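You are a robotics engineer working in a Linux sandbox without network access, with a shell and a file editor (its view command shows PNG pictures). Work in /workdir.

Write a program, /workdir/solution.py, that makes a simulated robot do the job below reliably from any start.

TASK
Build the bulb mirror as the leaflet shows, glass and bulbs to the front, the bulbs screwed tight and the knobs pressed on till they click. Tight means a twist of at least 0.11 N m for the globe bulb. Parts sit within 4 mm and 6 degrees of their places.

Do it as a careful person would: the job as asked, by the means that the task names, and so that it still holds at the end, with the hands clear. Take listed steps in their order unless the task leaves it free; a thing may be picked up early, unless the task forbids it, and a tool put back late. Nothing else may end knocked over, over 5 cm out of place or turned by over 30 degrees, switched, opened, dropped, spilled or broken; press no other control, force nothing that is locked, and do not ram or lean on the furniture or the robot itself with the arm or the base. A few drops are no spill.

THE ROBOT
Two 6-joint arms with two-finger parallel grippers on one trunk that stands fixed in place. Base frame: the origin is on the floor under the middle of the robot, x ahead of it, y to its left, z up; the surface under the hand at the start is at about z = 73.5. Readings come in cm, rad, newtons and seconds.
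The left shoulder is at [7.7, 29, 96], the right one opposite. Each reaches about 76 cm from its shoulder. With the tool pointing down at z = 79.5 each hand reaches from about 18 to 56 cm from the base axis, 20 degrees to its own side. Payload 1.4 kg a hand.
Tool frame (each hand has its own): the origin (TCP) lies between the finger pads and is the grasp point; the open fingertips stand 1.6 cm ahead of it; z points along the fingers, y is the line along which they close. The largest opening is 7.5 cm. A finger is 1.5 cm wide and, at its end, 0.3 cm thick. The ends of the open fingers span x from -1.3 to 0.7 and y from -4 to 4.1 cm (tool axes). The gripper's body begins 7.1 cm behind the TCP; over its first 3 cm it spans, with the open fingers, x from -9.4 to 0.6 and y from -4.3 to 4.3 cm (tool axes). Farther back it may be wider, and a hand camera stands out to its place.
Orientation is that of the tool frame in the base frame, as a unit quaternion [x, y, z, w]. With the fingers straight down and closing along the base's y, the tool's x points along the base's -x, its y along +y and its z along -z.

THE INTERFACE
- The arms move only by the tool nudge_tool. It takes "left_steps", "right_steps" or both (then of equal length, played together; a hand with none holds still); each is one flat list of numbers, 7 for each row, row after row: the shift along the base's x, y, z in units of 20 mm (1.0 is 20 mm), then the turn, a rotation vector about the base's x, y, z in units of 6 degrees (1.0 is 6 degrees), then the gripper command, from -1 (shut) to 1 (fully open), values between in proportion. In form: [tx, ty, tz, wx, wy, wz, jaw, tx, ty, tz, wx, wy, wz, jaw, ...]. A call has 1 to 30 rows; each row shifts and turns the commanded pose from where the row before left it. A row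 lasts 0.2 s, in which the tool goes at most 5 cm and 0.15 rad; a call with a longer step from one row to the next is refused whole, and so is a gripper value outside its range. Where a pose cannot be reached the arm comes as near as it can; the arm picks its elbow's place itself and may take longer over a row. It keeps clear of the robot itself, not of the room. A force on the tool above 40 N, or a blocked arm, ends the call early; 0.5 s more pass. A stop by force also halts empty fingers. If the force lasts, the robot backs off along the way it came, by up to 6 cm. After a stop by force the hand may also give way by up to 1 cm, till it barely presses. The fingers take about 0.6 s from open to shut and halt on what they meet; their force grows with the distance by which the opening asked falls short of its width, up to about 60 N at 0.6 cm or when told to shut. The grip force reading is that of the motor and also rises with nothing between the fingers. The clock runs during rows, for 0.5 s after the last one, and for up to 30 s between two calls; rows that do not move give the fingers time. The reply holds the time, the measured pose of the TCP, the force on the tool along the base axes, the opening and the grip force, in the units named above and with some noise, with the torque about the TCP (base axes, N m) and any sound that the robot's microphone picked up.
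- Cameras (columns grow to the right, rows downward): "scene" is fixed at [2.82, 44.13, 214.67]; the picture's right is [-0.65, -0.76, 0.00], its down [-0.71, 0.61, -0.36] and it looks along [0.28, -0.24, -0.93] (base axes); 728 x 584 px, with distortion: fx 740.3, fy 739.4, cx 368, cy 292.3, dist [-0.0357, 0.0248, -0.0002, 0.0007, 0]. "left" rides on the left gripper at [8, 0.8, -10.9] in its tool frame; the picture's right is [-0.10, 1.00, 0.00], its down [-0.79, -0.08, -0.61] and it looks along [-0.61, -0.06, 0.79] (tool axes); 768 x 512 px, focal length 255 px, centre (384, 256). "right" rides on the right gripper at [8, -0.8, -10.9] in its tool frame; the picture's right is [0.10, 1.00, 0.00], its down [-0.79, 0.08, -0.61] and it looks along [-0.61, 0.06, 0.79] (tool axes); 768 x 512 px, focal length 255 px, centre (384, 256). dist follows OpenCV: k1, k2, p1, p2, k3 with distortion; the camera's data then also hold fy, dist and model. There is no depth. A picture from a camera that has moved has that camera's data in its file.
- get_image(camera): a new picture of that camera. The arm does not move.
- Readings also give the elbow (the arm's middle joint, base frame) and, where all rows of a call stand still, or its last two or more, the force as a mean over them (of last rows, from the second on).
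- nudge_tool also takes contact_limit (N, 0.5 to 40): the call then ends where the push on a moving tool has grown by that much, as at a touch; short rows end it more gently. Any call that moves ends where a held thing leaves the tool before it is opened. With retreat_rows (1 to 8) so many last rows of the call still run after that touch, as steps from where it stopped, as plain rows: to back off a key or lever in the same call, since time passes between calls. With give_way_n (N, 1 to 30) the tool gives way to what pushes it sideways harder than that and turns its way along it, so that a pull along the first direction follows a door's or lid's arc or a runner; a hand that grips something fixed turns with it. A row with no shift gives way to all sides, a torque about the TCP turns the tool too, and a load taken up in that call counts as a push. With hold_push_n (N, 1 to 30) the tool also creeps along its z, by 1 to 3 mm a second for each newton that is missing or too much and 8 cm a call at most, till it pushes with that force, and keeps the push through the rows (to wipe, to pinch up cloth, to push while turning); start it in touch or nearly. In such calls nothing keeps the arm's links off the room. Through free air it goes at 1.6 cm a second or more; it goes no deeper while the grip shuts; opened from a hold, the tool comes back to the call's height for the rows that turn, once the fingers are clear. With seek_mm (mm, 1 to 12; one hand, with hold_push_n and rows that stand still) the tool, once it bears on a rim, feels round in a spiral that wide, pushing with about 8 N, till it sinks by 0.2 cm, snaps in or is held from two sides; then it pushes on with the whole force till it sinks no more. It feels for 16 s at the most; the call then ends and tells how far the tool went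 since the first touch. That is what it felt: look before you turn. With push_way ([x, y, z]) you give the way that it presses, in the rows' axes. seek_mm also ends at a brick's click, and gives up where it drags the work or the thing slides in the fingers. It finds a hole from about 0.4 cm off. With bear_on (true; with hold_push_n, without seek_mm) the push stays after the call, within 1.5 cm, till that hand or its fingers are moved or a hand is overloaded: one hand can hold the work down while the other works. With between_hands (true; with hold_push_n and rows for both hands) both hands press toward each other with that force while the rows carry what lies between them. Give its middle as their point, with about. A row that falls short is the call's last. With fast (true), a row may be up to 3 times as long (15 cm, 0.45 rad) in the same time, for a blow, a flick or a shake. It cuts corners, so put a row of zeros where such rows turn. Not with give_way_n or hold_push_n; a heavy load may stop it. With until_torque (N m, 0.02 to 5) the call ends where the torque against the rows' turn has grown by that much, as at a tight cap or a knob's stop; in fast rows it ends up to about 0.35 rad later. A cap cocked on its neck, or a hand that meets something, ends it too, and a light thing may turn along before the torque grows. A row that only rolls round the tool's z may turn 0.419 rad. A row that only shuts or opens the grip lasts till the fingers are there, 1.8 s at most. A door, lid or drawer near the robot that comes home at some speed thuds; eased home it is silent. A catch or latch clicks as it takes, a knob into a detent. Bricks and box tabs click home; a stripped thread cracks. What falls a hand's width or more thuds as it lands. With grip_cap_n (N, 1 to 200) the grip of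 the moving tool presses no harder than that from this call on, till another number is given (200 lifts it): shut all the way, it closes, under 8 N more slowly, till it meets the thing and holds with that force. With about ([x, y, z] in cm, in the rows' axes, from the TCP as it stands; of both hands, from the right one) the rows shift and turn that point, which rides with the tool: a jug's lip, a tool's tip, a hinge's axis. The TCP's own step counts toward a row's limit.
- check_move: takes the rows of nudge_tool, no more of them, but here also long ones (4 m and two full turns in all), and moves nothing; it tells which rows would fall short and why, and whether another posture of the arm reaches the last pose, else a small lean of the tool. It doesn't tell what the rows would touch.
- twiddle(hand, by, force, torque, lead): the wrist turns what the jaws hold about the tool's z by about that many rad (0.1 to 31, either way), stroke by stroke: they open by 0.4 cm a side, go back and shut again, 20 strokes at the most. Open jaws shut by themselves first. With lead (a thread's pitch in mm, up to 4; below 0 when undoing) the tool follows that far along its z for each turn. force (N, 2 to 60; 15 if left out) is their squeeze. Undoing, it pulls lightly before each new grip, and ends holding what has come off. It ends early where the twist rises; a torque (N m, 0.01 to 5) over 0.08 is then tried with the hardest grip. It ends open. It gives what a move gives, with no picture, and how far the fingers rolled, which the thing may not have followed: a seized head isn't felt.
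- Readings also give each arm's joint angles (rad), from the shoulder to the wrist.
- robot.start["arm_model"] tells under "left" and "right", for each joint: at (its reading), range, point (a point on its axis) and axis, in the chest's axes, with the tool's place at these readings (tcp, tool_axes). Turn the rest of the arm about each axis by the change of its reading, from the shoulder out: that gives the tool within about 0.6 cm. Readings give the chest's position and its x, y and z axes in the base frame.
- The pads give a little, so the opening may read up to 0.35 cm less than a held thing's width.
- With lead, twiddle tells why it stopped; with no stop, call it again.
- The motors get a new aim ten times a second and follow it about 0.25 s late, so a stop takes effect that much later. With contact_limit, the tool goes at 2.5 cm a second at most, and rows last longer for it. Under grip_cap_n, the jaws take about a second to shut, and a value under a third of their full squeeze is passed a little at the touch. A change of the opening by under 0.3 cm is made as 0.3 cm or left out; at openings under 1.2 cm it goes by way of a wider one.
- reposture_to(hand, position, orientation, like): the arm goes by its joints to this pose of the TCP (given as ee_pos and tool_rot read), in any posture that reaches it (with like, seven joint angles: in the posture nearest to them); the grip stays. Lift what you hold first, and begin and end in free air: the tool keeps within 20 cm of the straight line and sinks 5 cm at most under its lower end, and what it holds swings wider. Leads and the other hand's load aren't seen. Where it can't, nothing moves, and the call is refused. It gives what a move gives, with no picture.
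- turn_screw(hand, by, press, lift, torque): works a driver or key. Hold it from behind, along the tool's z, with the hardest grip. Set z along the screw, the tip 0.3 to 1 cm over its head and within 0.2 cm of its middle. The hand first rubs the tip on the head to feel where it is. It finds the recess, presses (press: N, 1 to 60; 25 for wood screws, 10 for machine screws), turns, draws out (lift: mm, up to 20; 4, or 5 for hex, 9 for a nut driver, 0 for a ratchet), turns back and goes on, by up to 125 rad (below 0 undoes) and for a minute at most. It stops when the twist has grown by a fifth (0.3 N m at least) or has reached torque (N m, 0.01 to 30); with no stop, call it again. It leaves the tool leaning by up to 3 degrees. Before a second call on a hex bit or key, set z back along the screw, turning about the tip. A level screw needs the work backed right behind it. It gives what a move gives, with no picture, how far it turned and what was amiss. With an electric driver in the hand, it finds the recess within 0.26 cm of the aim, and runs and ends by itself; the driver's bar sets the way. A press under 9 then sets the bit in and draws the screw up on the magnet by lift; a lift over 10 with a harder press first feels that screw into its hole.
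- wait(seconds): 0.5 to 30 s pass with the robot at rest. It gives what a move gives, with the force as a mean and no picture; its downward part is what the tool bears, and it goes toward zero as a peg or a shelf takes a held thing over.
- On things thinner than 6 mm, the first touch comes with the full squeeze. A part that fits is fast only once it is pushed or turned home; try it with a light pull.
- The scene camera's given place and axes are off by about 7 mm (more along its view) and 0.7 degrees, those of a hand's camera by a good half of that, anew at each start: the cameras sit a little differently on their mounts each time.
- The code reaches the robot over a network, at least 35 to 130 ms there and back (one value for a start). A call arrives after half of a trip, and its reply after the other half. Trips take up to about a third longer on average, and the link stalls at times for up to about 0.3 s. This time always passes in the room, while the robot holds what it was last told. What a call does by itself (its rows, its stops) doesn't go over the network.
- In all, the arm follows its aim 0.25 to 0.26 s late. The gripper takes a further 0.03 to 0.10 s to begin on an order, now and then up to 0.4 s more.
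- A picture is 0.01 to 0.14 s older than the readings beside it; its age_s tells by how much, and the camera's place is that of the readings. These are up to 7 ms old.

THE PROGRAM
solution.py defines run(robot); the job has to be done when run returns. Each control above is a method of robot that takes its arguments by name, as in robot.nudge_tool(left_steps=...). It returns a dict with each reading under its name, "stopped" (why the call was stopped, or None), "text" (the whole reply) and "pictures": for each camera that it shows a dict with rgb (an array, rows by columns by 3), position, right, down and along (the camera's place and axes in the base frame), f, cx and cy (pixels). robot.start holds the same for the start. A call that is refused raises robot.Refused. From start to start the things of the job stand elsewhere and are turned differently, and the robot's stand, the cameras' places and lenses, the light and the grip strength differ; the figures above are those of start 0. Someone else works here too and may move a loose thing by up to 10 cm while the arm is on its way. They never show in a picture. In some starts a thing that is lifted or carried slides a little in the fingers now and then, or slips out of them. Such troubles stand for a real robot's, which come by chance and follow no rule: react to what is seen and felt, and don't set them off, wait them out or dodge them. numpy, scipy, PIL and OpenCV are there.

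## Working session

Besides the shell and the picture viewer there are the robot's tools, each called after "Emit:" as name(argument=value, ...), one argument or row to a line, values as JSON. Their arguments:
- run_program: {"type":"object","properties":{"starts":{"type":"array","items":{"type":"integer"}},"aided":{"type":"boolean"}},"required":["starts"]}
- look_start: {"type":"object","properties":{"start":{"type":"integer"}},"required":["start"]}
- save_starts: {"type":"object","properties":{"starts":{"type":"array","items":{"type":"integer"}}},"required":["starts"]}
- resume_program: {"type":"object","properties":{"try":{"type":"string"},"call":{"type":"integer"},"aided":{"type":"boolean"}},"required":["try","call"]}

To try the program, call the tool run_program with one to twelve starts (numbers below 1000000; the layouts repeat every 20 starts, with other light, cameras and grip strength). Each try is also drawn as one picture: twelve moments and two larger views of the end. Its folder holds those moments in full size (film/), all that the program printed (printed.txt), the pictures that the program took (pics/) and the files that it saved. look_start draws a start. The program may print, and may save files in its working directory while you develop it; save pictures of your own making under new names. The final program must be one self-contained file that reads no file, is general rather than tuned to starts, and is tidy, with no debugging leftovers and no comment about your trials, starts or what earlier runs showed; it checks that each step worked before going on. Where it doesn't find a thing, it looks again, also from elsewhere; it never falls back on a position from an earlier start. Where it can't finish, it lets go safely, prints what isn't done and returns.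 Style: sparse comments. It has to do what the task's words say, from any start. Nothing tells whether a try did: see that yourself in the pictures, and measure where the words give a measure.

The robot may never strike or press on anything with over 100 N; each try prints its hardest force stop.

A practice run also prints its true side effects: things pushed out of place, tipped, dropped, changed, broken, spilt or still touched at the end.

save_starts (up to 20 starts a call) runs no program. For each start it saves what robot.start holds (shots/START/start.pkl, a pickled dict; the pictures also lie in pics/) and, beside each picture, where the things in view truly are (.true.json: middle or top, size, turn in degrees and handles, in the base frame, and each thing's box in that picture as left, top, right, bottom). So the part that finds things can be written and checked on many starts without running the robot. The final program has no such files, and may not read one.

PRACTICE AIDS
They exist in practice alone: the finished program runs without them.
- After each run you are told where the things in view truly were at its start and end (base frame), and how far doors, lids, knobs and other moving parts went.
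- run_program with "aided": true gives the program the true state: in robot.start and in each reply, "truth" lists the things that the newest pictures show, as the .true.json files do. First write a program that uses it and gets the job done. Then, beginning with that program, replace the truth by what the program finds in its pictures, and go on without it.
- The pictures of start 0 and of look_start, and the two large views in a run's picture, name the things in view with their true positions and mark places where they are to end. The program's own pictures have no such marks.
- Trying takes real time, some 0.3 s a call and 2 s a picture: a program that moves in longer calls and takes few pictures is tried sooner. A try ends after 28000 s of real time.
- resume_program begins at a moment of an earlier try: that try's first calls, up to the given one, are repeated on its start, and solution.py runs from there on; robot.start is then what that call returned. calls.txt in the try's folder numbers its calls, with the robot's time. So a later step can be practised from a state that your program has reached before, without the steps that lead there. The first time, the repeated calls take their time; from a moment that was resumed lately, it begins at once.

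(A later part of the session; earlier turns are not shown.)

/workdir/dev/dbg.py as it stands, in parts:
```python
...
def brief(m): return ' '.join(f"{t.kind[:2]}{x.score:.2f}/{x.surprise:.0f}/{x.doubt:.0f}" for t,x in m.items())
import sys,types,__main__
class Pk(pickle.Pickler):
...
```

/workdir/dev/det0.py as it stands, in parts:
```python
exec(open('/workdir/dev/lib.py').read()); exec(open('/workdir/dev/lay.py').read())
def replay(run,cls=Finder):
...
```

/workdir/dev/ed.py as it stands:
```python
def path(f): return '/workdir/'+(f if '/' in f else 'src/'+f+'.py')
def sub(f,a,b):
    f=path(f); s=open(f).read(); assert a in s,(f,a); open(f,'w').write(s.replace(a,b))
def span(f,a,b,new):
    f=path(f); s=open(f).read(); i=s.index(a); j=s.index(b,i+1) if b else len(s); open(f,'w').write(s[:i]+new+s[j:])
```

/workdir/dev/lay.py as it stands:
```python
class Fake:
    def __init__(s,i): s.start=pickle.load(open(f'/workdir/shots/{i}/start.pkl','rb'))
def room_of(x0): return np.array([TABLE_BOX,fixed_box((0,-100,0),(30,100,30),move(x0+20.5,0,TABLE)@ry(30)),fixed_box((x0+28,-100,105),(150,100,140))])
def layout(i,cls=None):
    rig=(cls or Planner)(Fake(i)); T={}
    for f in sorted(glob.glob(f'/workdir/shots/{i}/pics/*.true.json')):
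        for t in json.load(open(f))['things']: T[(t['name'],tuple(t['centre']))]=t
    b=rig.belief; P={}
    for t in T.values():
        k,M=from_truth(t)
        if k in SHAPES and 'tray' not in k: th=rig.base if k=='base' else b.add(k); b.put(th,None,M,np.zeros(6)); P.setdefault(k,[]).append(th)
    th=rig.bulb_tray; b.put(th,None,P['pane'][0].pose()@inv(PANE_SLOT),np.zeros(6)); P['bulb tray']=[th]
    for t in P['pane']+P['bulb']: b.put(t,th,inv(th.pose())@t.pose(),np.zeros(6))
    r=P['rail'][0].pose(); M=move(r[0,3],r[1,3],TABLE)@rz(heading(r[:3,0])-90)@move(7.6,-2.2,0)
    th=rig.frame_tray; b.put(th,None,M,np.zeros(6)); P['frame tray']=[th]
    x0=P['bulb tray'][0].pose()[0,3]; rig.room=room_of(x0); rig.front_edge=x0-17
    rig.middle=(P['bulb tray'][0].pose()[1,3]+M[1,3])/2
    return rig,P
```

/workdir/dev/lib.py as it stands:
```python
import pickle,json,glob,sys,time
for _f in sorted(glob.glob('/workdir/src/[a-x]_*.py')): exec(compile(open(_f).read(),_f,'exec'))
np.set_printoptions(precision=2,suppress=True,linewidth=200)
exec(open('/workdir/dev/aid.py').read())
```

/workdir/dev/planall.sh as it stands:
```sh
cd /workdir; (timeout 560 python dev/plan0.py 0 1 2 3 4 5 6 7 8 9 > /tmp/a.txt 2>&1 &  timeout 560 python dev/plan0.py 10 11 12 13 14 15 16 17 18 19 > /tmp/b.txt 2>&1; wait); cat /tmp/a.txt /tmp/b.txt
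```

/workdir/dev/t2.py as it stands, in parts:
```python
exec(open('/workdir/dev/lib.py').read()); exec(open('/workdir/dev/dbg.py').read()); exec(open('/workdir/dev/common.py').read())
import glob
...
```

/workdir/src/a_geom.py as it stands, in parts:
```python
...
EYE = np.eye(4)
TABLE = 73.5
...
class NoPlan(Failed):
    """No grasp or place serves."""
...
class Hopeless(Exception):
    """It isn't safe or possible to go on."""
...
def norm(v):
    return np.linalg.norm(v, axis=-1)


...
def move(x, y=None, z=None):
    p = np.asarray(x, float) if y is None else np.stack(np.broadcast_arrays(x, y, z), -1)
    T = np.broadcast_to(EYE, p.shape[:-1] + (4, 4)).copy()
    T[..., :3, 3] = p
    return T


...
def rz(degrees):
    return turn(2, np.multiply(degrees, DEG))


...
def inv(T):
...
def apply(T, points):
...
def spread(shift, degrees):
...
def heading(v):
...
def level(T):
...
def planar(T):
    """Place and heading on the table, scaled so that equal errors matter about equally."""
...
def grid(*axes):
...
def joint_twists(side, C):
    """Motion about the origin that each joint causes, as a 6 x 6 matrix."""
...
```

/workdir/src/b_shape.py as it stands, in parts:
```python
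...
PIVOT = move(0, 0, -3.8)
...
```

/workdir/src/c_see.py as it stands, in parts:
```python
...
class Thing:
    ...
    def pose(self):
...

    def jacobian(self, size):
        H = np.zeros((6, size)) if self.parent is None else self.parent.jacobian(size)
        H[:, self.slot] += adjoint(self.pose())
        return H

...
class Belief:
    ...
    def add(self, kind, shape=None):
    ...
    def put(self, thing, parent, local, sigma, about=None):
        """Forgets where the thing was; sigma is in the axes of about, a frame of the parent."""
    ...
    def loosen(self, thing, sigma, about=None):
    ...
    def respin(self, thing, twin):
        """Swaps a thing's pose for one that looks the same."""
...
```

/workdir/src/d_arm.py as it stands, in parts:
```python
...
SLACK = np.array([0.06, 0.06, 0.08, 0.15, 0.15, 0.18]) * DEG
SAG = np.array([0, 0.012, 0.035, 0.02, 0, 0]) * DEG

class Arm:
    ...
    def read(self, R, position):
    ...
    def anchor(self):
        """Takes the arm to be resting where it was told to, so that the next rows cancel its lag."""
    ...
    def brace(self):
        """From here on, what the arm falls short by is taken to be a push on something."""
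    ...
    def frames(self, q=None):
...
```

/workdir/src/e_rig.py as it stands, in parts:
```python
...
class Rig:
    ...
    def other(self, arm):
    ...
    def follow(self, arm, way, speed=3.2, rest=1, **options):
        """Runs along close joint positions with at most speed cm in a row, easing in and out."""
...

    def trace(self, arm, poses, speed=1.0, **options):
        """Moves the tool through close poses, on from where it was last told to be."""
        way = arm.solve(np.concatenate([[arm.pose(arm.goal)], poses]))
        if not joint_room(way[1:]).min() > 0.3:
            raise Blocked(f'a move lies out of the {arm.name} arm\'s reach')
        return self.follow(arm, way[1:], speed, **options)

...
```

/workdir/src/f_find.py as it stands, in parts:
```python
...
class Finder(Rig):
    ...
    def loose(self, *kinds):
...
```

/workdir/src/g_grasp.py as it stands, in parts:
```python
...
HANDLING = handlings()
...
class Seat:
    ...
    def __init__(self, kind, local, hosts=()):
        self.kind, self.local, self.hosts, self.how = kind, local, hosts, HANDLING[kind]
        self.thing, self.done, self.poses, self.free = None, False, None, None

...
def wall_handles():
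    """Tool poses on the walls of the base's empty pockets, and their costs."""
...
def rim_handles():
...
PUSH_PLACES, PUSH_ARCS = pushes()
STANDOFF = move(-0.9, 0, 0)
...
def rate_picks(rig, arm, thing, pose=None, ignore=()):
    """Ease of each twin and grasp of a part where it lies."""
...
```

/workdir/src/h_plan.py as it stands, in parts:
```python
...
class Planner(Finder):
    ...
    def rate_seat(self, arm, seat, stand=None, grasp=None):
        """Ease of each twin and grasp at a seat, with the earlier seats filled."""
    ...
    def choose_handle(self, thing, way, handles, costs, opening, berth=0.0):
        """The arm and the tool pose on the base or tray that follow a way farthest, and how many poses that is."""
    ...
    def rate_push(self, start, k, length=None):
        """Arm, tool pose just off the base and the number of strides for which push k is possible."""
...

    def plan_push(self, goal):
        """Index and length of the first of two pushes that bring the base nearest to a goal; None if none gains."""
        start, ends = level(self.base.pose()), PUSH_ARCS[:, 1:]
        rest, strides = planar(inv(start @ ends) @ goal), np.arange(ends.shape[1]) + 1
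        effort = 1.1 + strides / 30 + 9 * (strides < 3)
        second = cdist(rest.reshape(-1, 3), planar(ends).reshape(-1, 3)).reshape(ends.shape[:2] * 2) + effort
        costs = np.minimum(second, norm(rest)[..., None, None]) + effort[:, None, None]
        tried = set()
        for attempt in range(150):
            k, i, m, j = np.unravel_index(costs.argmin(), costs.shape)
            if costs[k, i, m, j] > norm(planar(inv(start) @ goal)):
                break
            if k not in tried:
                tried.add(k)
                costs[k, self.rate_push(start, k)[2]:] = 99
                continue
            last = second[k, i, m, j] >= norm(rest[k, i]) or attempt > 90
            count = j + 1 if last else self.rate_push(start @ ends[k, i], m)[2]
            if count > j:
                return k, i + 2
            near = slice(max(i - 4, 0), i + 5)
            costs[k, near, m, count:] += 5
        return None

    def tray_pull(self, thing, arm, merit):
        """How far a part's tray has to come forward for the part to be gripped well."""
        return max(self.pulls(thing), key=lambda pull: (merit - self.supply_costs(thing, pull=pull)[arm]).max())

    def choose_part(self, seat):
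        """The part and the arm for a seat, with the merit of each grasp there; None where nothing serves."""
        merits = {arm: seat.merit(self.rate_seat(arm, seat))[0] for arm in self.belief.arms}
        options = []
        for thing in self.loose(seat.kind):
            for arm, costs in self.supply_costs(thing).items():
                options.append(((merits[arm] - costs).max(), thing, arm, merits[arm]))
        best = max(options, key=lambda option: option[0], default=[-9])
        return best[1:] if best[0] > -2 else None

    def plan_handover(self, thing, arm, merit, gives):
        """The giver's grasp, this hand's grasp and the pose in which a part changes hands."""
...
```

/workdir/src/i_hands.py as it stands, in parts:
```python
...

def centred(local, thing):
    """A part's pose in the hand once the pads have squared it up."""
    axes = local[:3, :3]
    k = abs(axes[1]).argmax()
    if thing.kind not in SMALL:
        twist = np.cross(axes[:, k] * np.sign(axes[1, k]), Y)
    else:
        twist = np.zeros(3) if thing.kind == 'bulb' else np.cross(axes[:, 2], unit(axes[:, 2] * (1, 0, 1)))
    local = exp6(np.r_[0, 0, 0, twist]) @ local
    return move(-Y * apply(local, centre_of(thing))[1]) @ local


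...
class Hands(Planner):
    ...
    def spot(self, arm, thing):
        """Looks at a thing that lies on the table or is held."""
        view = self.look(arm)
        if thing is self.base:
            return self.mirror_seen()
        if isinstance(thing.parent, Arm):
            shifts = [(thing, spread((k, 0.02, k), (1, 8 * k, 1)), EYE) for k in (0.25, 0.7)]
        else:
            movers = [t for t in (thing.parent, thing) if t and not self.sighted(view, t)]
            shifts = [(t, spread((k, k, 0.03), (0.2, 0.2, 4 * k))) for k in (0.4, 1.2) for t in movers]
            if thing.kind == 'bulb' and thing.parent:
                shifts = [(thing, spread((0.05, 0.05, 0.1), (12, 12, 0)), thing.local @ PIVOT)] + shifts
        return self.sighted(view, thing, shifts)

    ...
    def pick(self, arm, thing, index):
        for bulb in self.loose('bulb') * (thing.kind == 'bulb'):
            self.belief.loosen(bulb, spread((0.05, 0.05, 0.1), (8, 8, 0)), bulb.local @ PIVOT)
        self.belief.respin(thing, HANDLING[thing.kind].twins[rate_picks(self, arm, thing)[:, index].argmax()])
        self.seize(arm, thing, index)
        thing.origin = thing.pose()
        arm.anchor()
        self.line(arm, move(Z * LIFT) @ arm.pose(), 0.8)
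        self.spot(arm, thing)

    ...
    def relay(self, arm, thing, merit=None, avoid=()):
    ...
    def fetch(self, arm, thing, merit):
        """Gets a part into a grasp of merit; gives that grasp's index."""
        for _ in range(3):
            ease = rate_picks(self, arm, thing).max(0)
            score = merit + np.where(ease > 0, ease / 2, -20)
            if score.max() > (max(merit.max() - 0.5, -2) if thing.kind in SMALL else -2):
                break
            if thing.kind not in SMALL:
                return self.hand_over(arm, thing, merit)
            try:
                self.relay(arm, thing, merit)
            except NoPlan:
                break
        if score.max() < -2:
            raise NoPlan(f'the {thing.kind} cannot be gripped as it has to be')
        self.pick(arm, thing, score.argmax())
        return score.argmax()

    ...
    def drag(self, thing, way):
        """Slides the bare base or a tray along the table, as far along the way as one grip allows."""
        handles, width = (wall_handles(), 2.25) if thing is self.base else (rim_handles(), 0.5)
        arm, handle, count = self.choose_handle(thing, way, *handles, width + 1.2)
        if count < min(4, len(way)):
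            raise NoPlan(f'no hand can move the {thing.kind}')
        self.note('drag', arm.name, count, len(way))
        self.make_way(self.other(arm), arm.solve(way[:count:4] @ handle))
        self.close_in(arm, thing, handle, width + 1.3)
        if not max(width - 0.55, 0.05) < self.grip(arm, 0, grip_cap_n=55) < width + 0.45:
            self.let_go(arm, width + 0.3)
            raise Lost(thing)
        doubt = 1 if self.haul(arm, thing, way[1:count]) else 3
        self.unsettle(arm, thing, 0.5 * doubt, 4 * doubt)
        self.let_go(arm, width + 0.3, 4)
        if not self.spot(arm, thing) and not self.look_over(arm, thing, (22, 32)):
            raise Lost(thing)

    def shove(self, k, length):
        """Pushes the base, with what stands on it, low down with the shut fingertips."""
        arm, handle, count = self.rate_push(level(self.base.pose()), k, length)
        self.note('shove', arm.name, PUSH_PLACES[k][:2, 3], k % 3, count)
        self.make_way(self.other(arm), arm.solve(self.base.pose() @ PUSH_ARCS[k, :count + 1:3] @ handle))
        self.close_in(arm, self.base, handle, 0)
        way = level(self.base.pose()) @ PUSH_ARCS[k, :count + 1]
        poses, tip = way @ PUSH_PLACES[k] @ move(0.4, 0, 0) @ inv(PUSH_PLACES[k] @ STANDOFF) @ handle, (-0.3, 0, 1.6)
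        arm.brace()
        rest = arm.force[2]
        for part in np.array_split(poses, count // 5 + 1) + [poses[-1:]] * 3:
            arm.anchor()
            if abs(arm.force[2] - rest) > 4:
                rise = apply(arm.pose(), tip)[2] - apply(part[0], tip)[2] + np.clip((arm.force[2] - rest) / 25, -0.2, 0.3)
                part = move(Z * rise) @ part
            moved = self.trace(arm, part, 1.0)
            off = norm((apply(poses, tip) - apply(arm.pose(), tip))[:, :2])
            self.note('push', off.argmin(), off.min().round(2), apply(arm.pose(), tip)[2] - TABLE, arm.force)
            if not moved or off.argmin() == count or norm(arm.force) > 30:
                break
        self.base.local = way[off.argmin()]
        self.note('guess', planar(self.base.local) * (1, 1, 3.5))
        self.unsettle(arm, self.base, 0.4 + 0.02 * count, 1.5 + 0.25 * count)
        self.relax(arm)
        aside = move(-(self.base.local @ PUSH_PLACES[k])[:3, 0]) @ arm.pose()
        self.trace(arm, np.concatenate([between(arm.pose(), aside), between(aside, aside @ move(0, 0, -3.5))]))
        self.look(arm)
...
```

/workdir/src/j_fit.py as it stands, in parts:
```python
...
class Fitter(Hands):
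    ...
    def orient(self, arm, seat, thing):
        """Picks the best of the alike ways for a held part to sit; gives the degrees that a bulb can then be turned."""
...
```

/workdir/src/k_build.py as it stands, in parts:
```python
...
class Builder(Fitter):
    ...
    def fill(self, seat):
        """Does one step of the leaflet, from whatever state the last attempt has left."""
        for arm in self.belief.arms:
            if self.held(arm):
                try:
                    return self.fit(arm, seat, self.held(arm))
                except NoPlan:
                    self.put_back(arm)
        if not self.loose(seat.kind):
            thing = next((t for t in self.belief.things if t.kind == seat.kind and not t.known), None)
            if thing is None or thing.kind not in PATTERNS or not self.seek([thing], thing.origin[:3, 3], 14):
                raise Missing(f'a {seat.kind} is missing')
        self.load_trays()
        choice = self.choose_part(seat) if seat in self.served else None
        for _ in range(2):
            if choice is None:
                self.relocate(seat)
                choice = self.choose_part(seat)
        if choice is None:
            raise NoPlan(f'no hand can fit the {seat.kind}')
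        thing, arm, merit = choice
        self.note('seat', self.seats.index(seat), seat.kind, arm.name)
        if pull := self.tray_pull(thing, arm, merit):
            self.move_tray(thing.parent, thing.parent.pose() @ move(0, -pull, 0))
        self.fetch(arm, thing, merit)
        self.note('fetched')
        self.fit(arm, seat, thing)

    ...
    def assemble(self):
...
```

```bash
cd /workdir; cat > dev/t.py <<'E'
exec(open('/workdir/dev/ed.py').read())
sub('d_arm',"SAG = np","STIFFNESS = np.array([310, 280, 220, 16, 12, 10]) * 100\nSAG = np")
sub('d_arm','''    def jacobian(self, size):''','''    def flex(self, force, point):
        """Joint offsets with which the soft arm exerts a force at a point of the hand."""
        J = joint_twists(self.side, self.frames())
        return force @ (J[:3] + np.cross(J[3:].T, apply(self.pose(), point)).T) / STIFFNESS

    def jacobian(self, size):''')
sub('e_rig','''    def trace(self, arm, poses, speed=1.0, **options):''','''    def trace(self, arm, poses, speed=1.0, flex=0.0, **options):''')
sub('e_rig','''return self.follow(arm, way[1:], speed, **options)''','''return self.follow(arm, way[1:] + flex, speed, **options)''')
span('i_hands',"        poses, tip = way @ PUSH_PLACES[k]","            off = norm(",'''        poses, tip = way @ PUSH_PLACES[k] @ move(0.2, 0, 0) @ inv(PUSH_PLACES[k] @ STANDOFF) @ handle, (-0.3, 0, 1.6)
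        arm.brace()
        rest, force = arm.force[2], 6.5 * (way[0] @ PUSH_PLACES[k])[:3, 0]
        for part in np.array_split(poses, count // 4 + 1) + [poses[-1:]] * 3:
            arm.anchor()
            ramp = np.minimum(np.arange(len(part)) / 2 + 0.5, 1)[:, None]
            moved = self.trace(arm, part, 1.0, ramp * arm.flex(force, tip))
            force = Z * 0.8 * (arm.force[2] - rest)
''')
sub('i_hands',"if not moved or off.argmin() == count or norm(arm.force) > 30:","if not moved or off.argmin() == count or norm(arm.force) > 26:")
sub('i_hands','''            if thing.kind == 'bulb' and thing.parent:
                shifts = [(thing, spread((0.05, 0.05, 0.1), (12, 12, 0)), thing.local @ PIVOT)] + shifts
''','''            if thing.kind in RATTLE and thing.parent:
                shifts = [rattled(thing, 1.5)] + shifts
''')
sub('i_hands','''        for bulb in self.loose('bulb') * (thing.kind == 'bulb'):
            self.belief.loosen(bulb, spread((0.05, 0.05, 0.1), (8, 8, 0)), bulb.local @ PIVOT)
''','''        for alike in self.loose(thing.kind) * (thing.kind in RATTLE):
            self.belief.loosen(*rattled(alike))
''')
sub('i_hands','''

def centred(''','''RATTLE = {'bulb': (spread((0.05, 0.05, 0.1), (8, 8, 0)), PIVOT), 'pane': (spread((0.25, 0.05, 0.03), (1.8, 0, 0.3)), EYE)}


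def rattled(thing, share=1.0):
    """How a part may have shifted in its holder."""
    sigma, pivot = RATTLE[thing.kind]
    return thing, share * sigma, thing.local @ pivot


def centred(''')
span('h_plan',"    def plan_push(","    def tray_pull",'''    def plan_push(self, goal):
        """Index and length of the first of two pushes that bring the base nearest to a goal; None if none gains."""
        start, ends = level(self.base.pose()), PUSH_ARCS[:, 1:]
        rest, strides = planar(inv(start @ ends) @ goal), np.arange(ends.shape[1]) + 1
        effort = 1.1 + strides / 30 + 9 * (strides < 3)
        second = cdist(rest.reshape(-1, 3), planar(ends).reshape(-1, 3)).reshape(ends.shape[:2] * 2) + effort
        # What has gone too far away can hardly be pushed back.
        first = effort + np.maximum((start @ ends)[..., 0, 3] - max(start[0, 3], goal[0, 3], 45), 0)
        tried = set()
        for _ in range(250):
            costs = np.minimum(second.min((2, 3)), norm(rest)) + first
            k, i = np.unravel_index(costs.argmin(), costs.shape)
            m, j = np.unravel_index(second[k, i].argmin(), ends.shape[:2])
            if costs[k, i] > norm(planar(inv(start) @ goal)):
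                break
            if k not in tried:
                tried.add(k)
                first[k, self.rate_push(start, k)[2]:] = 99
            elif second[k, i, m, j] >= norm(rest[k, i]) or (count := self.rate_push(start @ ends[k, i], m)[2]) > j:
                return k, i + 2
            else:
                alike = norm(planar(inv(ends[k, i]) @ ends)) < 2.5
                second[alike, m if count else slice(m - m % 3, m - m % 3 + 3), count:] += 5
        return None

''')
E
python dev/t.py; cat > dev/plan0.py <<'E'
exec(open('/workdir/dev/lib.py').read()); exec(open('/workdir/dev/lay.py').read())
f=lambda T:'(%.0f,%.0f|%.0f)'%(*T[:2,3],heading(T[:3,1]))
class Dry(Builder):
    def say(s,w): s.out.append(w)
    def note(s,tag,*w):
        if tag=='stand': s.say('STAND(%.0f,%.0f|%.0f)x%d'%(*w[0],w[1],w[2]))
        if tag=='trouble':
            s.say('TROUBLE[%s]'%w[0]); s.n=getattr(s,'n',0)+1
            if s.n>5: raise Hopeless('many')
    def noise(s,a,b): r=s.rng; return move(*r.normal(0,a,2),0)@rz(r.normal(0,b))
    def drag(s,thing,way):
        handles,width=(wall_handles(),2.25) if thing is s.base else (rim_handles(),0.5)
        arm,h,n=s.choose_handle(thing,way,*handles,width+1.2)
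        if n<min(4,len(way)): raise NoPlan('no hand can move the '+thing.kind)
        s.say('%s%s%d/%d'%('d' if thing is s.base else 'tray',arm.name[0],n,len(way))); thing.local=way[n-1]@s.noise(0.25,0.8)
    def shove(s,k,length):
        arm,h,n=s.rate_push(level(s.base.pose()),k,length)
        s.base.local=s.base.local@PUSH_ARCS[k,n]@s.noise(0.25+0.025*n,1+0.12*n); s.say('p%s%d'%(arm.name[0],n)+f(s.base.local))
    def pick(s,arm,thing,j):
        s.belief.respin(thing,HANDLING[thing.kind].twins[rate_picks(s,arm,thing)[:,j].argmax()]); thing.origin=thing.pose()
        s.belief.put(thing,arm,inv(HANDLING[thing.kind].grasps[j]),np.zeros(6))
    def put_down(s,arm,thing,pose): s.say('relay'); s.belief.put(thing,None,pose,np.zeros(6))
    def hand_over(s,arm,thing,merit):
        how=HANDLING[thing.kind]; i,j,T=s.plan_handover(thing,arm,merit,rate_picks(s,s.other(arm),thing).max(0)-how.costs); s.say('hand'); thing.origin=thing.pose()
        s.belief.put(thing,arm,inv(how.grasps[j]),np.zeros(6))
    def fit(s,arm,seat,thing):
        span=s.orient(arm,seat,thing); s.say(seat.kind[:2]+arm.name[0].upper()+(str(span) if seat.kind=='bulb' else ''))
        s.belief.put(thing,s.base,seat.local,np.zeros(6)); seat.thing=thing; seat.done=True
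    def back_off(s): pass
    def inspect(s): pass
def plan(i):
    global s
    t0=time.time(); s,P=layout(i%20,Dry); s.rng=np.random.default_rng(i); s.belief.rng=np.random.default_rng(i); s.out=[f(s.base.pose())]
    s.area=np.array([(s.front_edge-1,s.bulb_tray.pose()[1,3]-24),(s.front_edge+37,s.frame_tray.pose()[1,3]+22)])
    try: s.assemble()
    except Hopeless as e: s.say('HOPELESS')
    print(i,'%.0fs'%(time.time()-t0),'OK' if all(x.done for x in s.seats) else 'FAIL',' '.join(s.out),flush=True)
if __name__=='__main__':
    for i in map(int,sys.argv[1:]): plan(i)
E
sh dev/planall.sh
```

```text
0 11s OK (46,19|-81) STAND(47,16|30)x14 dl37/41 dl5/5 trayl12/12 poL poL hand paL raL trayl11/11 fiL fiL knL knL buR105 buR135 buR150 buR120 buR150 buR150
1 13s OK (35,12|114) STAND(44,11|20)x8 relay dl36/36 poL poL hand paL raL fiL fiL knL relay knL STAND(48,11|0)x6 pl12(48,12|1) buR75 buR120 buR150 buL150 buR150 buR150
2 11s OK (42,6|82) STAND(43,4|-50)x3 dl49/49 poL poL trayr5/5 paR STAND(49,10|20)x11 pr15(38,11|-32) pr4(40,11|-25) pr25(49,10|20) raL fiR fiL knL relay knL buR120 buR120 buR105 buR135 buR150 buR150
3 15s OK (34,1|-32) STAND(41,5|30)x3 relay dl24/24 poL poL hand paL STAND(49,1|0)x11 relay pl8(44,0|24) pl14(49,2|-3) pl3(49,-0|-0) raL fiR fiL knL relay knR buR135 buR105 buR150 buR105 buR150 buR150
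4 10s OK (35,15|-94) STAND(41,4|-40)x3 dl21/21 poL poL paR STAND(49,4|0)x11 pl6(42,7|-32) pl19(48,5|-4) raL fiL fiL knL relay knL buR90 buR105 buR150 buR135 buR150 buR150
5 10s OK (38,-2|-4) STAND(41,-5|-40)x3 dr14/14 poL poL paR STAND(49,-1|0)x11 pr17(33,-2|-16) pr24(48,-1|3) raL fiR fiL knL relay knR buR150 buR90 buR120 buR90 buR150 buR150
6 9s OK (53,-3|-79) STAND(39,-10|-60)x3 dr21/21 trayl13/13 poL poL trayr19/19 paR trayr18/18 STAND(59,-4|10)x11 pr18(49,-2|-56) pr11(53,-1|-36) pr25(61,-3|4) raL trayl13/13 fiR fiL knR knR buR150 buR135 buR150 buR90 buR150 buR150
7 9s OK (52,9|-94) STAND(42,8|-60)x3 dl16/16 trayl19/19 poL poL trayr19/19 paR trayr18/18 STAND(52,14|30)x11 pr11(39,15|-57) pl24(43,11|-17) pr24(48,14|17) pl7(51,14|29) raL trayl19/19 fiL fiL knL knL buR120 buR135 buR150 buR150 buR150 buR150
8 16s FAIL (50,1|-3) STAND(39,-4|-60)x3 dr30/30 trayl13/13 poL poL trayr19/19 paR trayr19/19 STAND(61,2|10)x11 pr18(48,1|-44) pr8(52,4|-35) pr26(61,3|12) raL trayl14/14 TROUBLE[the finial cannot be gripped as it has to be] TROUBLE[the finial cannot be gripped as it has to be] TROUBLE[the finial cannot be gripped as it has to be] TROUBLE[the finial cannot be gripped as it has to be] TROUBLE[the finial cannot be gripped as it has to be] TROUBLE[the finial cannot be gripped as it has to be] HOPELESS
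9 7s OK (46,12|14) STAND(46,13|30)x14 dl7/7 trayl6/6 poL poL trayr7/7 hand paL trayr7/7 raL fiL fiL knL knL buL90 buR135 buR135 buR135 buR150 buR150
10 14s OK (36,-3|-114) STAND(40,-0|-50)x3 dr24/24 poL poL paR STAND(48,2|0)x11 pr7(37,3|-42) pr25(48,1|2) raL fiR fiL knL relay knL buR135 buR105 buR150 buR105 buR150 buR150
11 11s OK (35,8|-134) STAND(40,6|-40)x3 dl35/35 poL poL paR STAND(48,8|0)x11 pl6(42,9|-33) pl19(48,8|1) raL fiR fiL knL relay knL buR90 buR120 buR150 buR135 buR150 buR150
12 11s OK (42,5|-116) STAND(43,4|-50)x3 dl25/25 poL poL trayr5/5 paR STAND(49,10|20)x11 pr15(37,11|-32) pl21(45,9|7) pl9(49,11|19) raL fiL fiL knL relay knL buR120 buR120 buR150 buR135 buR150 buR150
13 13s OK (42,-4|120) STAND(37,-7|-50)x3 relay dl58/62 dr6/6 poL poL trayr5/5 paR STAND(53,-1|0)x11 pr17(32,-2|-23) pr18(41,-3|7) pl17(53,0|-4) raL fiR fiL knL relay knR buR105 buR105 buR150 buR120 buR150 buR150
14 10s OK (36,-4|3) STAND(40,-5|-40)x3 dr17/17 poL poL paR STAND(46,-5|-10)x11 pl4(42,-2|-39) pr17(47,-5|-6) raL fiR fiL knL relay knR buR120 buR75 buR150 buR90 buR150 buR135
15 9s OK (45,4|142) STAND(42,-3|-60)x3 dl55/58 dr4/4 poL poL trayr14/14 paR trayr13/13 STAND(54,5|20)x11 pr21(51,5|-36) pl9(49,1|-19) pr10(50,5|-9) pr15(54,5|19) raL fiR fiL knR knR buR150 buR135 buR150 buR150 buR150 buR150
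16 10s OK (35,2|-19) STAND(40,-2|-40)x3 dr9/9 poL poL paR STAND(48,2|0)x11 pr10(36,1|-28) pl3(37,3|-28) pr19(47,2|-5) raL fiR fiL knL relay knR buR105 buR105 buR150 buR120 buR150 buR150
17 10s OK (36,-1|68) STAND(40,-0|-40)x3 dl41/41 poL poL paR STAND(48,2|0)x11 pr6(42,3|-34) pr20(47,3|-1) raL fiR fiL knL relay knR buR120 buR105 buR135 buR120 buR150 buR150
18 9s OK (56,18|-14) STAND(45,17|40)x3 relay dl21/21 trayl19/19 poL poL trayr19/19 hand paL trayr19/19 STAND(51,17|30)x11 pl4(46,15|45) pl10(51,17|30) raL trayl18/18 fiL fiL knL knL buR120 buR135 buR150 buR150 buR150 buR150
19 11s OK (35,12|72) STAND(44,11|20)x14 dl20/20 poL poL hand paL raL fiL fiL relay knL relay knL buL90 buR135 buR120 buR120 buR150 buR150
```

```bash
cd /workdir; cat > dev/t2.py <<'E'
__name__='x'; exec(open('/workdir/dev/plan0.py').read())
plan(8); seat=s.seats[4]; how=seat.how
for arm in s.belief.arms:
    merit=seat.merit(s.rate_seat(arm,seat))[0]; print(arm.name,merit.round(1))
    for t in s.loose('finial'): print(t.pose()[:3,3],rate_picks(s,arm,t).max(0).round(1))
print([np.degrees(np.arccos(-g[2,2])).round() for g in how.grasps]); print(how.costs)
E
python dev/t2.py; sed -n 1,58p src/g_grasp.py
```

```text
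8 19s FAIL (50,1|-3) STAND(39,-4|-60)x3 dr30/30 trayl13/13 poL poL trayr19/19 paR trayr19/19 STAND(61,2|10)x11 pr18(48,1|-44) pr8(52,4|-35) pr26(61,3|12) raL trayl14/14 TROUBLE[the finial cannot be gripped as it has to be] TROUBLE[the finial cannot be gripped as it has to be] TROUBLE[the finial cannot be gripped as it has to be] TROUBLE[the finial cannot be gripped as it has to be] TROUBLE[the finial cannot be gripped as it has to be] TROUBLE[the finial cannot be gripped as it has to be] HOPELESS
left [ -9.6  -9.5  -9.4  -9.3  -9.2  -9.1  -9.   -9.1  -9.2  -9.3  -9.4  -9.5  -9.6 -10.6 -10.5 -10.4 -10.3 -10.2 -10.1 -10.  -10.1 -10.2 -10.3 -10.4 -10.5 -10.6]
[36.02 19.83 73.9 ] [-9.   0.5  1.4  1.4 -9.  -9.  -9.  -9.  -9.  -9.  -9.  -9.  -9.  -9.   1.6  1.7  1.6  1.5  1.5 -9.   1.4  1.5  1.4 -9.  -9.  -9. ]
[40.32 20.14 73.9 ] [-9.   1.4  1.3  1.4  1.3  1.5 -9.  -9.  -9.  -9.  -9.  -9.  -9.  -9.   1.7  1.6  1.7  1.7  1.6  1.4  1.5  1.7  1.7  1.7 -9.  -9. ]
right [  1.2  -9.5  -9.4  -9.3  -9.2  -9.1  -9.   -9.1  -9.2  -9.3  -9.4  -9.5  -9.6   0.2 -10.5 -10.4 -10.3 -10.2 -10.1 -10.  -10.1 -10.2 -10.3 -10.4 -10.5 -10.6]
[36.02 19.83 73.9 ] [-9.   1.3  1.4  1.2 -9.  -9.  -9.  -9.  -9.  -9.  -9.  -9.  -9.  -9.   1.7  1.7  1.4 -9.  -9.  -9.  -9.  -9.  -9.  -9.  -9.  -9. ]
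[40.32 20.14 73.9 ] [-9.   1.7  1.4 -9.  -9.  -9.  -9.  -9.  -9.  -9.  -9.  -9.  -9.  -9.   1.7  1.7 -9.  -9.  -9.  -9.  -9.  -9.  -9.  -9.  -9.  -9. ]
[np.float64(60.0), np.float64(50.0), np.float64(40.0), np.float64(30.0), np.float64(20.0), np.float64(10.0), np.float64(0.0), np.float64(10.0), np.float64(20.0), np.float64(30.0), np.float64(40.0), np.float64(50.0), np.float64(60.0), np.float64(60.0), np.float64(50.0), np.float64(40.0), np.float64(30.0), np.float64(20.0), np.float64(10.0), np.float64(0.0), np.float64(10.0), np.float64(20.0), np.float64(30.0), np.float64(40.0), np.float64(50.0), np.float64(60.0)]
[0.6 0.5 0.4 0.3 0.2 0.1 0.  0.1 0.2 0.3 0.4 0.5 0.6 1.6 1.5 1.4 1.3 1.2 1.1 1.  1.1 1.2 1.3 1.4 1.5 1.6]


# ---------------------------------------------------------------- grasps and seats

class Handling:
    """How one kind of part is held, and how it slides down its z to get home."""

    def __init__(self, kind, grasps, costs, widths, firm, twins, stroke, keys):
        body = hand_spheres(0)
        clear = room_for(grasps, body[body[:, 3] > 1.5], Thing(kind).boxes()) > 0.2
        self.grasps, self.costs, self.twins, self.stroke = grasps[clear], costs[clear], twins, stroke
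        self.widths, self.firm = (np.broadcast_to(values, len(grasps))[clear] for values in (widths, firm))
        self.keys, self.width, self.pairs = np.array(keys, float), np.max(widths), None

    def pairings(self):
        """Which grasps (rows) leave room for a second hand to come into which others (columns)."""
        if self.pairs is None:
            first, second = hand_spheres(self.width), hand_spheres(self.width + 2)
            count = len(self.grasps)
            centres, reach = placed(self.grasps, first).reshape(-1, 3), np.tile(first[:, 3], count)[:, None] + second[:, 3]
            self.pairs = np.zeros((count, count), bool)
            for j in np.flatnonzero(self.firm):
                gaps = [cdist(centres, spot) - reach for spot in placed(self.grasps[j] @ move(0, 0, [0, -3]), second)]
                self.pairs[:, j] = np.min(gaps, 0).reshape(count, -1).min(1) > 0
        return self.pairs


def fingertip_depth(tilt):
    return 1.6 * np.cos(tilt * DEG) + 1.0 * abs(np.sin(tilt * DEG))


def handlings():
    spins, table = rz(np.arange(0, 360, 15)), {}
    z, side, tilt, flip = grid((8.5, 10.6, 13), (0, -90, 90), np.arange(-40, 51, 10), (0, 180))
    z, side, tilt, flip = (v[(side == 0) | (z == 10.6)] for v in (z, side, tilt, flip))
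    table['post'] = Handling('post', move(0, 0, z) @ rz(90 + side) @ move(-0.5, 0, 0) @ ry(90 + tilt) @ rz(flip),
                             0.12 * abs(z - 10) + abs(tilt - 20) / 100, np.where(side, 3.0, 3.6), True, EYE[None],
                             POCKET_DEPTH, [(-1.8, 0, 0), (1.8, 0, 0)])
    x, tilt, flip = grid((0, -2, 2), np.arange(-40, 41, 10), (0, 180))
    table['rail'] = Handling('rail', move(x, -fingertip_depth(tilt) - 0.05, 0) @ rz(tilt) @ rx(-90) @ rz(flip),
                             0.15 * abs(x) + abs(tilt) / 60, 3.6, True, ry([0, 180]), STUD_TOP - POST_TOP,
                             [(-POCKET_X, 0, -1.8), (POCKET_X, 0, -1.8)])
    x, depth, tilt, flip = grid(np.arange(-7.5, 8, 2.5), (0.4, 2.0, 3.6), np.arange(-40, 41, 10), (0, 180))
    table['pane'] = Handling('pane', move(x, 0, PANE_HEIGHT - depth) @ ry(180 + tilt) @ rz(flip),
                             0.1 * abs(x) + abs(tilt) / 150 + depth / 20, 0.4, True, EYE[None], PANE_HEIGHT + 0.1,
                             [(-PANE_WIDTH / 2, 0, 0), (PANE_WIDTH / 2, 0, 0)])
    tilt = np.arange(-30, 31, 10)
    table['bulb'] = Handling('bulb', ry(180 + tilt), abs(tilt) / 25, 4.0, True, spins, THREAD, [(0, 0, -BULB_TIP)])
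    high, tilt = grid((0, 1), np.arange(-60, 61, 10))
    tips = move(0, 0, 0.4 + 0.85 * high + fingertip_depth(tilt)) @ ry(180 + tilt)
    table['knob'] = Handling('knob', tips, abs(tilt) / 60 + high, 2.4, high == 0, spins, SHAFT_TOP - BASE_TOP, [(0, 0, 0)])
    table['finial'] = Handling('finial', tips, abs(tilt) / 100 + high, 2.1, True, spins, 1.3, [(0, 0, 0)])
    return table


def hand_spheres(gap):
    rows = arm_spheres(gap)
    rows = rows[rows[:, 0] == 6]
```

```bash
cd /workdir; cat >> dev/t2.py <<'E'
t=s.loose('finial')[0]; arm=s.right
for t2 in s.belief.things: t2.known=t2 is t
for x in range(25,70,5): print(x,(rate_picks(s,arm,t,move(x,-20,TABLE)).max(0)>0).astype(int))
E
python dev/t2.py | tail -9
```

```text
25 [0 1 1 1 1 1 1 1 1 1 1 0 0 0 1 1 1 1 1 1 1 1 1 1 0 0]
30 [0 1 1 1 1 1 1 1 1 1 1 0 0 0 1 1 1 1 1 1 1 1 1 1 0 0]
35 [0 1 1 1 1 1 1 1 1 1 1 0 0 0 1 1 1 1 1 1 1 1 1 1 0 0]
40 [0 1 1 1 1 1 1 1 1 1 1 0 0 0 1 1 1 1 1 1 1 1 1 1 0 0]
45 [0 1 1 1 1 1 1 1 1 1 1 0 0 0 1 1 1 1 1 1 1 1 1 1 0 0]
50 [0 1 1 1 1 1 1 1 1 1 1 0 0 0 1 1 1 1 1 1 1 1 1 1 0 0]
55 [0 1 1 1 1 1 1 1 1 1 1 0 0 0 1 1 1 1 1 1 1 1 1 1 0 0]
60 [0 1 1 1 1 0 0 1 1 1 1 0 0 0 1 1 1 1 0 0 1 1 1 1 0 0]
65 [0 1 1 1 0 0 0 0 0 0 0 0 0 0 1 1 1 0 0 0 0 0 0 0 0 0]
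```

```bash
cd /workdir; cat > dev/t.py <<'E'
exec(open('/workdir/dev/ed.py').read())
sub('g_grasp',"grid((0, 1), np.arange(-60, 61, 10))","grid((0, 1), np.arange(-50, 41, 10))")
sub('h_plan',"options.append(((merits[arm] - costs).max(), thing, arm, merits[arm]))","""score = (merits[arm] - costs).max()
                if score > -2:
                    options.append((score - 0.8 * seat.tried.count((thing, arm)), thing, arm, merits[arm]))""")
sub('h_plan',"""        best = max(options, key=lambda option: option[0], default=[-9])
        return best[1:] if best[0] > -2 else None
""","""        return max(options, key=lambda option: option[0])[1:] if options else None
""")
sub('g_grasp',"self.thing, self.done, self.poses, self.free = None, False, None, None","self.thing, self.done, self.poses, self.free, self.tried = None, False, None, None, []")
sub('k_build',"""        thing, arm, merit = choice
""","""        thing, arm, merit = choice
        seat.tried.append((thing, arm))
""")
sub('i_hands',"""            try:
                self.relay(arm, thing, merit)
            except NoPlan:
                break
""","""            try:
                self.relay(arm, thing, merit)
            except NoPlan:
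                break
""")
E
python dev/t.py; cat > dev/planall.sh <<'E'
cd /workdir; o=${1:-0}; (timeout 560 python dev/plan0.py $(seq $o $((o+${2:-20}/2-1))) > /tmp/a.txt 2>&1 &  timeout 560 python dev/plan0.py $(seq $((o+${2:-20}/2)) $((o+${2:-20}-1))) > /tmp/b.txt 2>&1; wait); cat /tmp/a.txt /tmp/b.txt > /tmp/c.txt; grep -c OK /tmp/c.txt; grep "FAIL\|TROUBLE\|Error" /tmp/c.txt; awk '{n=gsub(/STAND/,"STAND"); p=gsub(/ p[lr][0-9]/,"&"); if(n>2||p>4) print}' /tmp/c.txt
E
sh dev/planall.sh 20 60
```

```text
59
67 31s FAIL (52,9|-94) STAND(42,8|-60)x3 dl16/16 trayl19/19 poL poL trayr19/19 paR trayr19/19 STAND(52,14|30)x11 pl12(38,13|-44) pl15(44,11|-19) pr26(51,12|19) pr5(53,13|27) raL trayl18/18 fiL TROUBLE[there is no place for the mirror from which a finial can be fitted] TROUBLE[there is no place for the mirror from which a finial can be fitted] TROUBLE[there is no place for the mirror from which a finial can be fitted] TROUBLE[there is no place for the mirror from which a finial can be fitted] TROUBLE[there is no place for the mirror from which a finial can be fitted] TROUBLE[there is no place for the mirror from which a finial can be fitted] HOPELESS
27 25s OK (52,9|-94) STAND(42,8|-60)x3 dl16/16 trayl19/19 poL poL trayr19/19 paR trayr19/19 STAND(52,14|30)x11 pl14(49,15|-52) pl3(51,16|-49) pl3(51,16|-44) pr3(51,17|-51) pl4(52,15|-47) pl3(52,15|-42) raL trayl19/19 fiL fiL knL knL buL135 STAND(52,14|10)x5 pr4(50,16|-48) pl4(50,15|-40) pr3(50,16|-47) pl7(51,14|-34) pl7(49,11|-25) pr5(51,14|-22) buR60 STAND(52,14|10)x4 pl5(50,11|-13) pr3(50,13|-15) pr3(51,14|-11) pl4(50,12|-6) pr10(52,17|9) pl3(52,16|12) buR135 buR150 buR150 buR150
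33 14s OK (42,-4|120) STAND(37,-7|-50)x3 relay dl61/63 dr4/4 STAND(39,-7|-50)x3 dr5/5 poL poL trayr5/5 paR STAND(53,-1|0)x11 pr18(45,3|-39) pl5(47,2|-32) pr18(52,-1|-2) raL fiR fiL knL relay knR buR150 buR105 buR150 buR120 buR150 buR150
35 9s OK (45,4|142) STAND(42,-3|-60)x3 dl55/58 dr4/4 poL poL trayr14/14 paR trayr14/14 STAND(54,5|20)x11 pr21(50,3|-36) pl7(48,1|-25) pr23(54,-0|13) pr7(51,4|15) pr5(54,5|23) raL fiR fiL knR knR buR150 buR135 buR150 buR150 buR150 buR150
46 10s OK (53,-3|-79) STAND(39,-10|-60)x6 dr21/21 trayl13/13 poL poL trayr19/19 paR trayr19/19 raL trayl14/14 fiR fiL STAND(57,-0|30)x8 pr24(50,0|-54) pr21(54,-4|-16) pr4(55,-2|-10) pl5(54,-4|-4) pr8(55,-1|10) pr10(58,0|27) knR knR buR150 buR135 buR150 buR150 buR150 buR150
48 10s OK (50,1|-3) STAND(39,-4|-60)x6 dr27/27 trayl13/13 poL poL trayr19/19 paR trayr19/19 raL trayl13/13 fiL fiL STAND(57,4|30)x8 pr21(49,4|-47) pr26(55,-1|-3) pr6(55,4|-4) pr7(57,3|8) pl4(57,2|17) pr3(57,4|18) knL knR buR150 buR135 buR150 buR105 buR150 buR150
68 9s OK (50,1|-3) STAND(39,-4|-60)x6 dr29/29 trayl13/13 poL poL trayr19/19 paR trayr19/19 raL trayl13/13 fiL fiL STAND(57,4|30)x8 pr21(49,6|-45) pr26(55,2|0) pr4(55,3|8) pl3(56,2|10) pr9(58,4|25) knL knR buR150 buR135 buR150 buR150 buR150 buR150
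```

```bash
cd /workdir; cat > dev/t2.py <<'E'
__name__='x'; exec(open('/workdir/dev/plan0.py').read())
plan(67); seat=s.seats[5]; how=seat.how
for arm in s.belief.arms:
    merit=seat.merit(s.rate_seat(arm,seat))[0]; print(arm.name,merit.round(1))
    for t in s.loose('finial'): print(t.pose()[:3,3],t.parent and t.parent.kind,rate_picks(s,arm,t).max(0).round(1))
print(s.frame_tray.pose()[:3,3],s.bulb_tray.pose()[:3,3])
E
python dev/t2.py; grep -n "def load_trays" -A22 src/f_find.py
```

```text
67 33s FAIL (52,9|-94) STAND(42,8|-60)x3 dl16/16 trayl19/19 poL poL trayr19/19 paR trayr19/19 STAND(52,14|30)x11 pl12(38,13|-44) pl15(44,11|-19) pr26(51,12|19) pr5(53,13|27) raL trayl18/18 fiL TROUBLE[there is no place for the mirror from which a finial can be fitted] TROUBLE[there is no place for the mirror from which a finial can be fitted] TROUBLE[there is no place for the mirror from which a finial can be fitted] TROUBLE[there is no place for the mirror from which a finial can be fitted] TROUBLE[there is no place for the mirror from which a finial can be fitted] TROUBLE[there is no place for the mirror from which a finial can be fitted] HOPELESS
left [  1.3   1.4   1.5   1.5  -9.1  -9.   -9.1   0.8   1.2   1.1   0.3   0.4   0.5   0.4 -10.1 -10.  -10.1  -0.2   0.3   0.4]
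[53.7 29.1 73.5] None [-9. -9. -9. -9. -9. -9. -9. -9. -9. -9. -9. -9. -9. -9. -9. -9. -9. -9. -9. -9.]
right [ -9.5  -9.4  -9.3  -9.2  -9.1  -9.   -9.1  -9.2  -9.3  -9.4 -10.5 -10.4 -10.3 -10.2 -10.1 -10.  -10.1 -10.2 -10.3 -10.4]
[53.7 29.1 73.5] None [-9. -9. -9. -9. -9. -9. -9. -9. -9. -9. -9. -9. -9. -9. -9. -9. -9. -9. -9. -9.]
[50.76 45.76 73.5 ] [ 50.42 -18.61  73.5 ]
112:    def load_trays(self):
113-        for thing, tray in itertools.product(self.loose(*HANDLING), self.trays):
114-            if thing.parent is None and over(tray, apply(thing.pose(), centre_of(thing))):
115-                self.belief.adopt(thing, tray)
116-
117-    def suppose(self, view, thing, pose, centre):
118-        """Takes a thing to lie where the picture suggests; its place is tied to the camera's errors."""
119-        belief = self.belief
120-        belief.put(thing, None, pose, spread((8, 8, 0.06), (0.3, 0.3, 15)), move(centre))
121-        sight = unit(centre - view.arm.camera()[:3, 3])
122-        A = np.vstack([np.c_[np.eye(3) - np.outer(sight, sight), np.zeros((3, 3))] / 0.3, np.r_[0, 0, 0, sight] / 0.035])
123-        A = A @ adjoint(move(-centre) @ pose)
124-        belief.update(belief.relative(thing, view.arm), A.T @ A, np.zeros(6))
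125-
126-    def candidates(self, view, thing, low, high):
127-        """Rows of merit, pose and centre of the ways in which a thing may lie in a picture."""
128-        belief, eye, options = self.belief, view.arm.camera()[:3, 3], []
129-        flat = thing.kind.endswith('tray')
130-        riders = [t for t in belief.things if t.known and t.parent is thing]
131-        others = [t for t in belief.things if t.known and t not in riders and not flat]
132-        tall = np.vstack([TRUNK] + [t.boxes()[5 * t.kind.endswith('tray'):] for t in others])
133-        P, parent, local = belief.P.copy(), thing.parent, thing.local
134-        for pattern in PATTERNS[thing.kind]:
```

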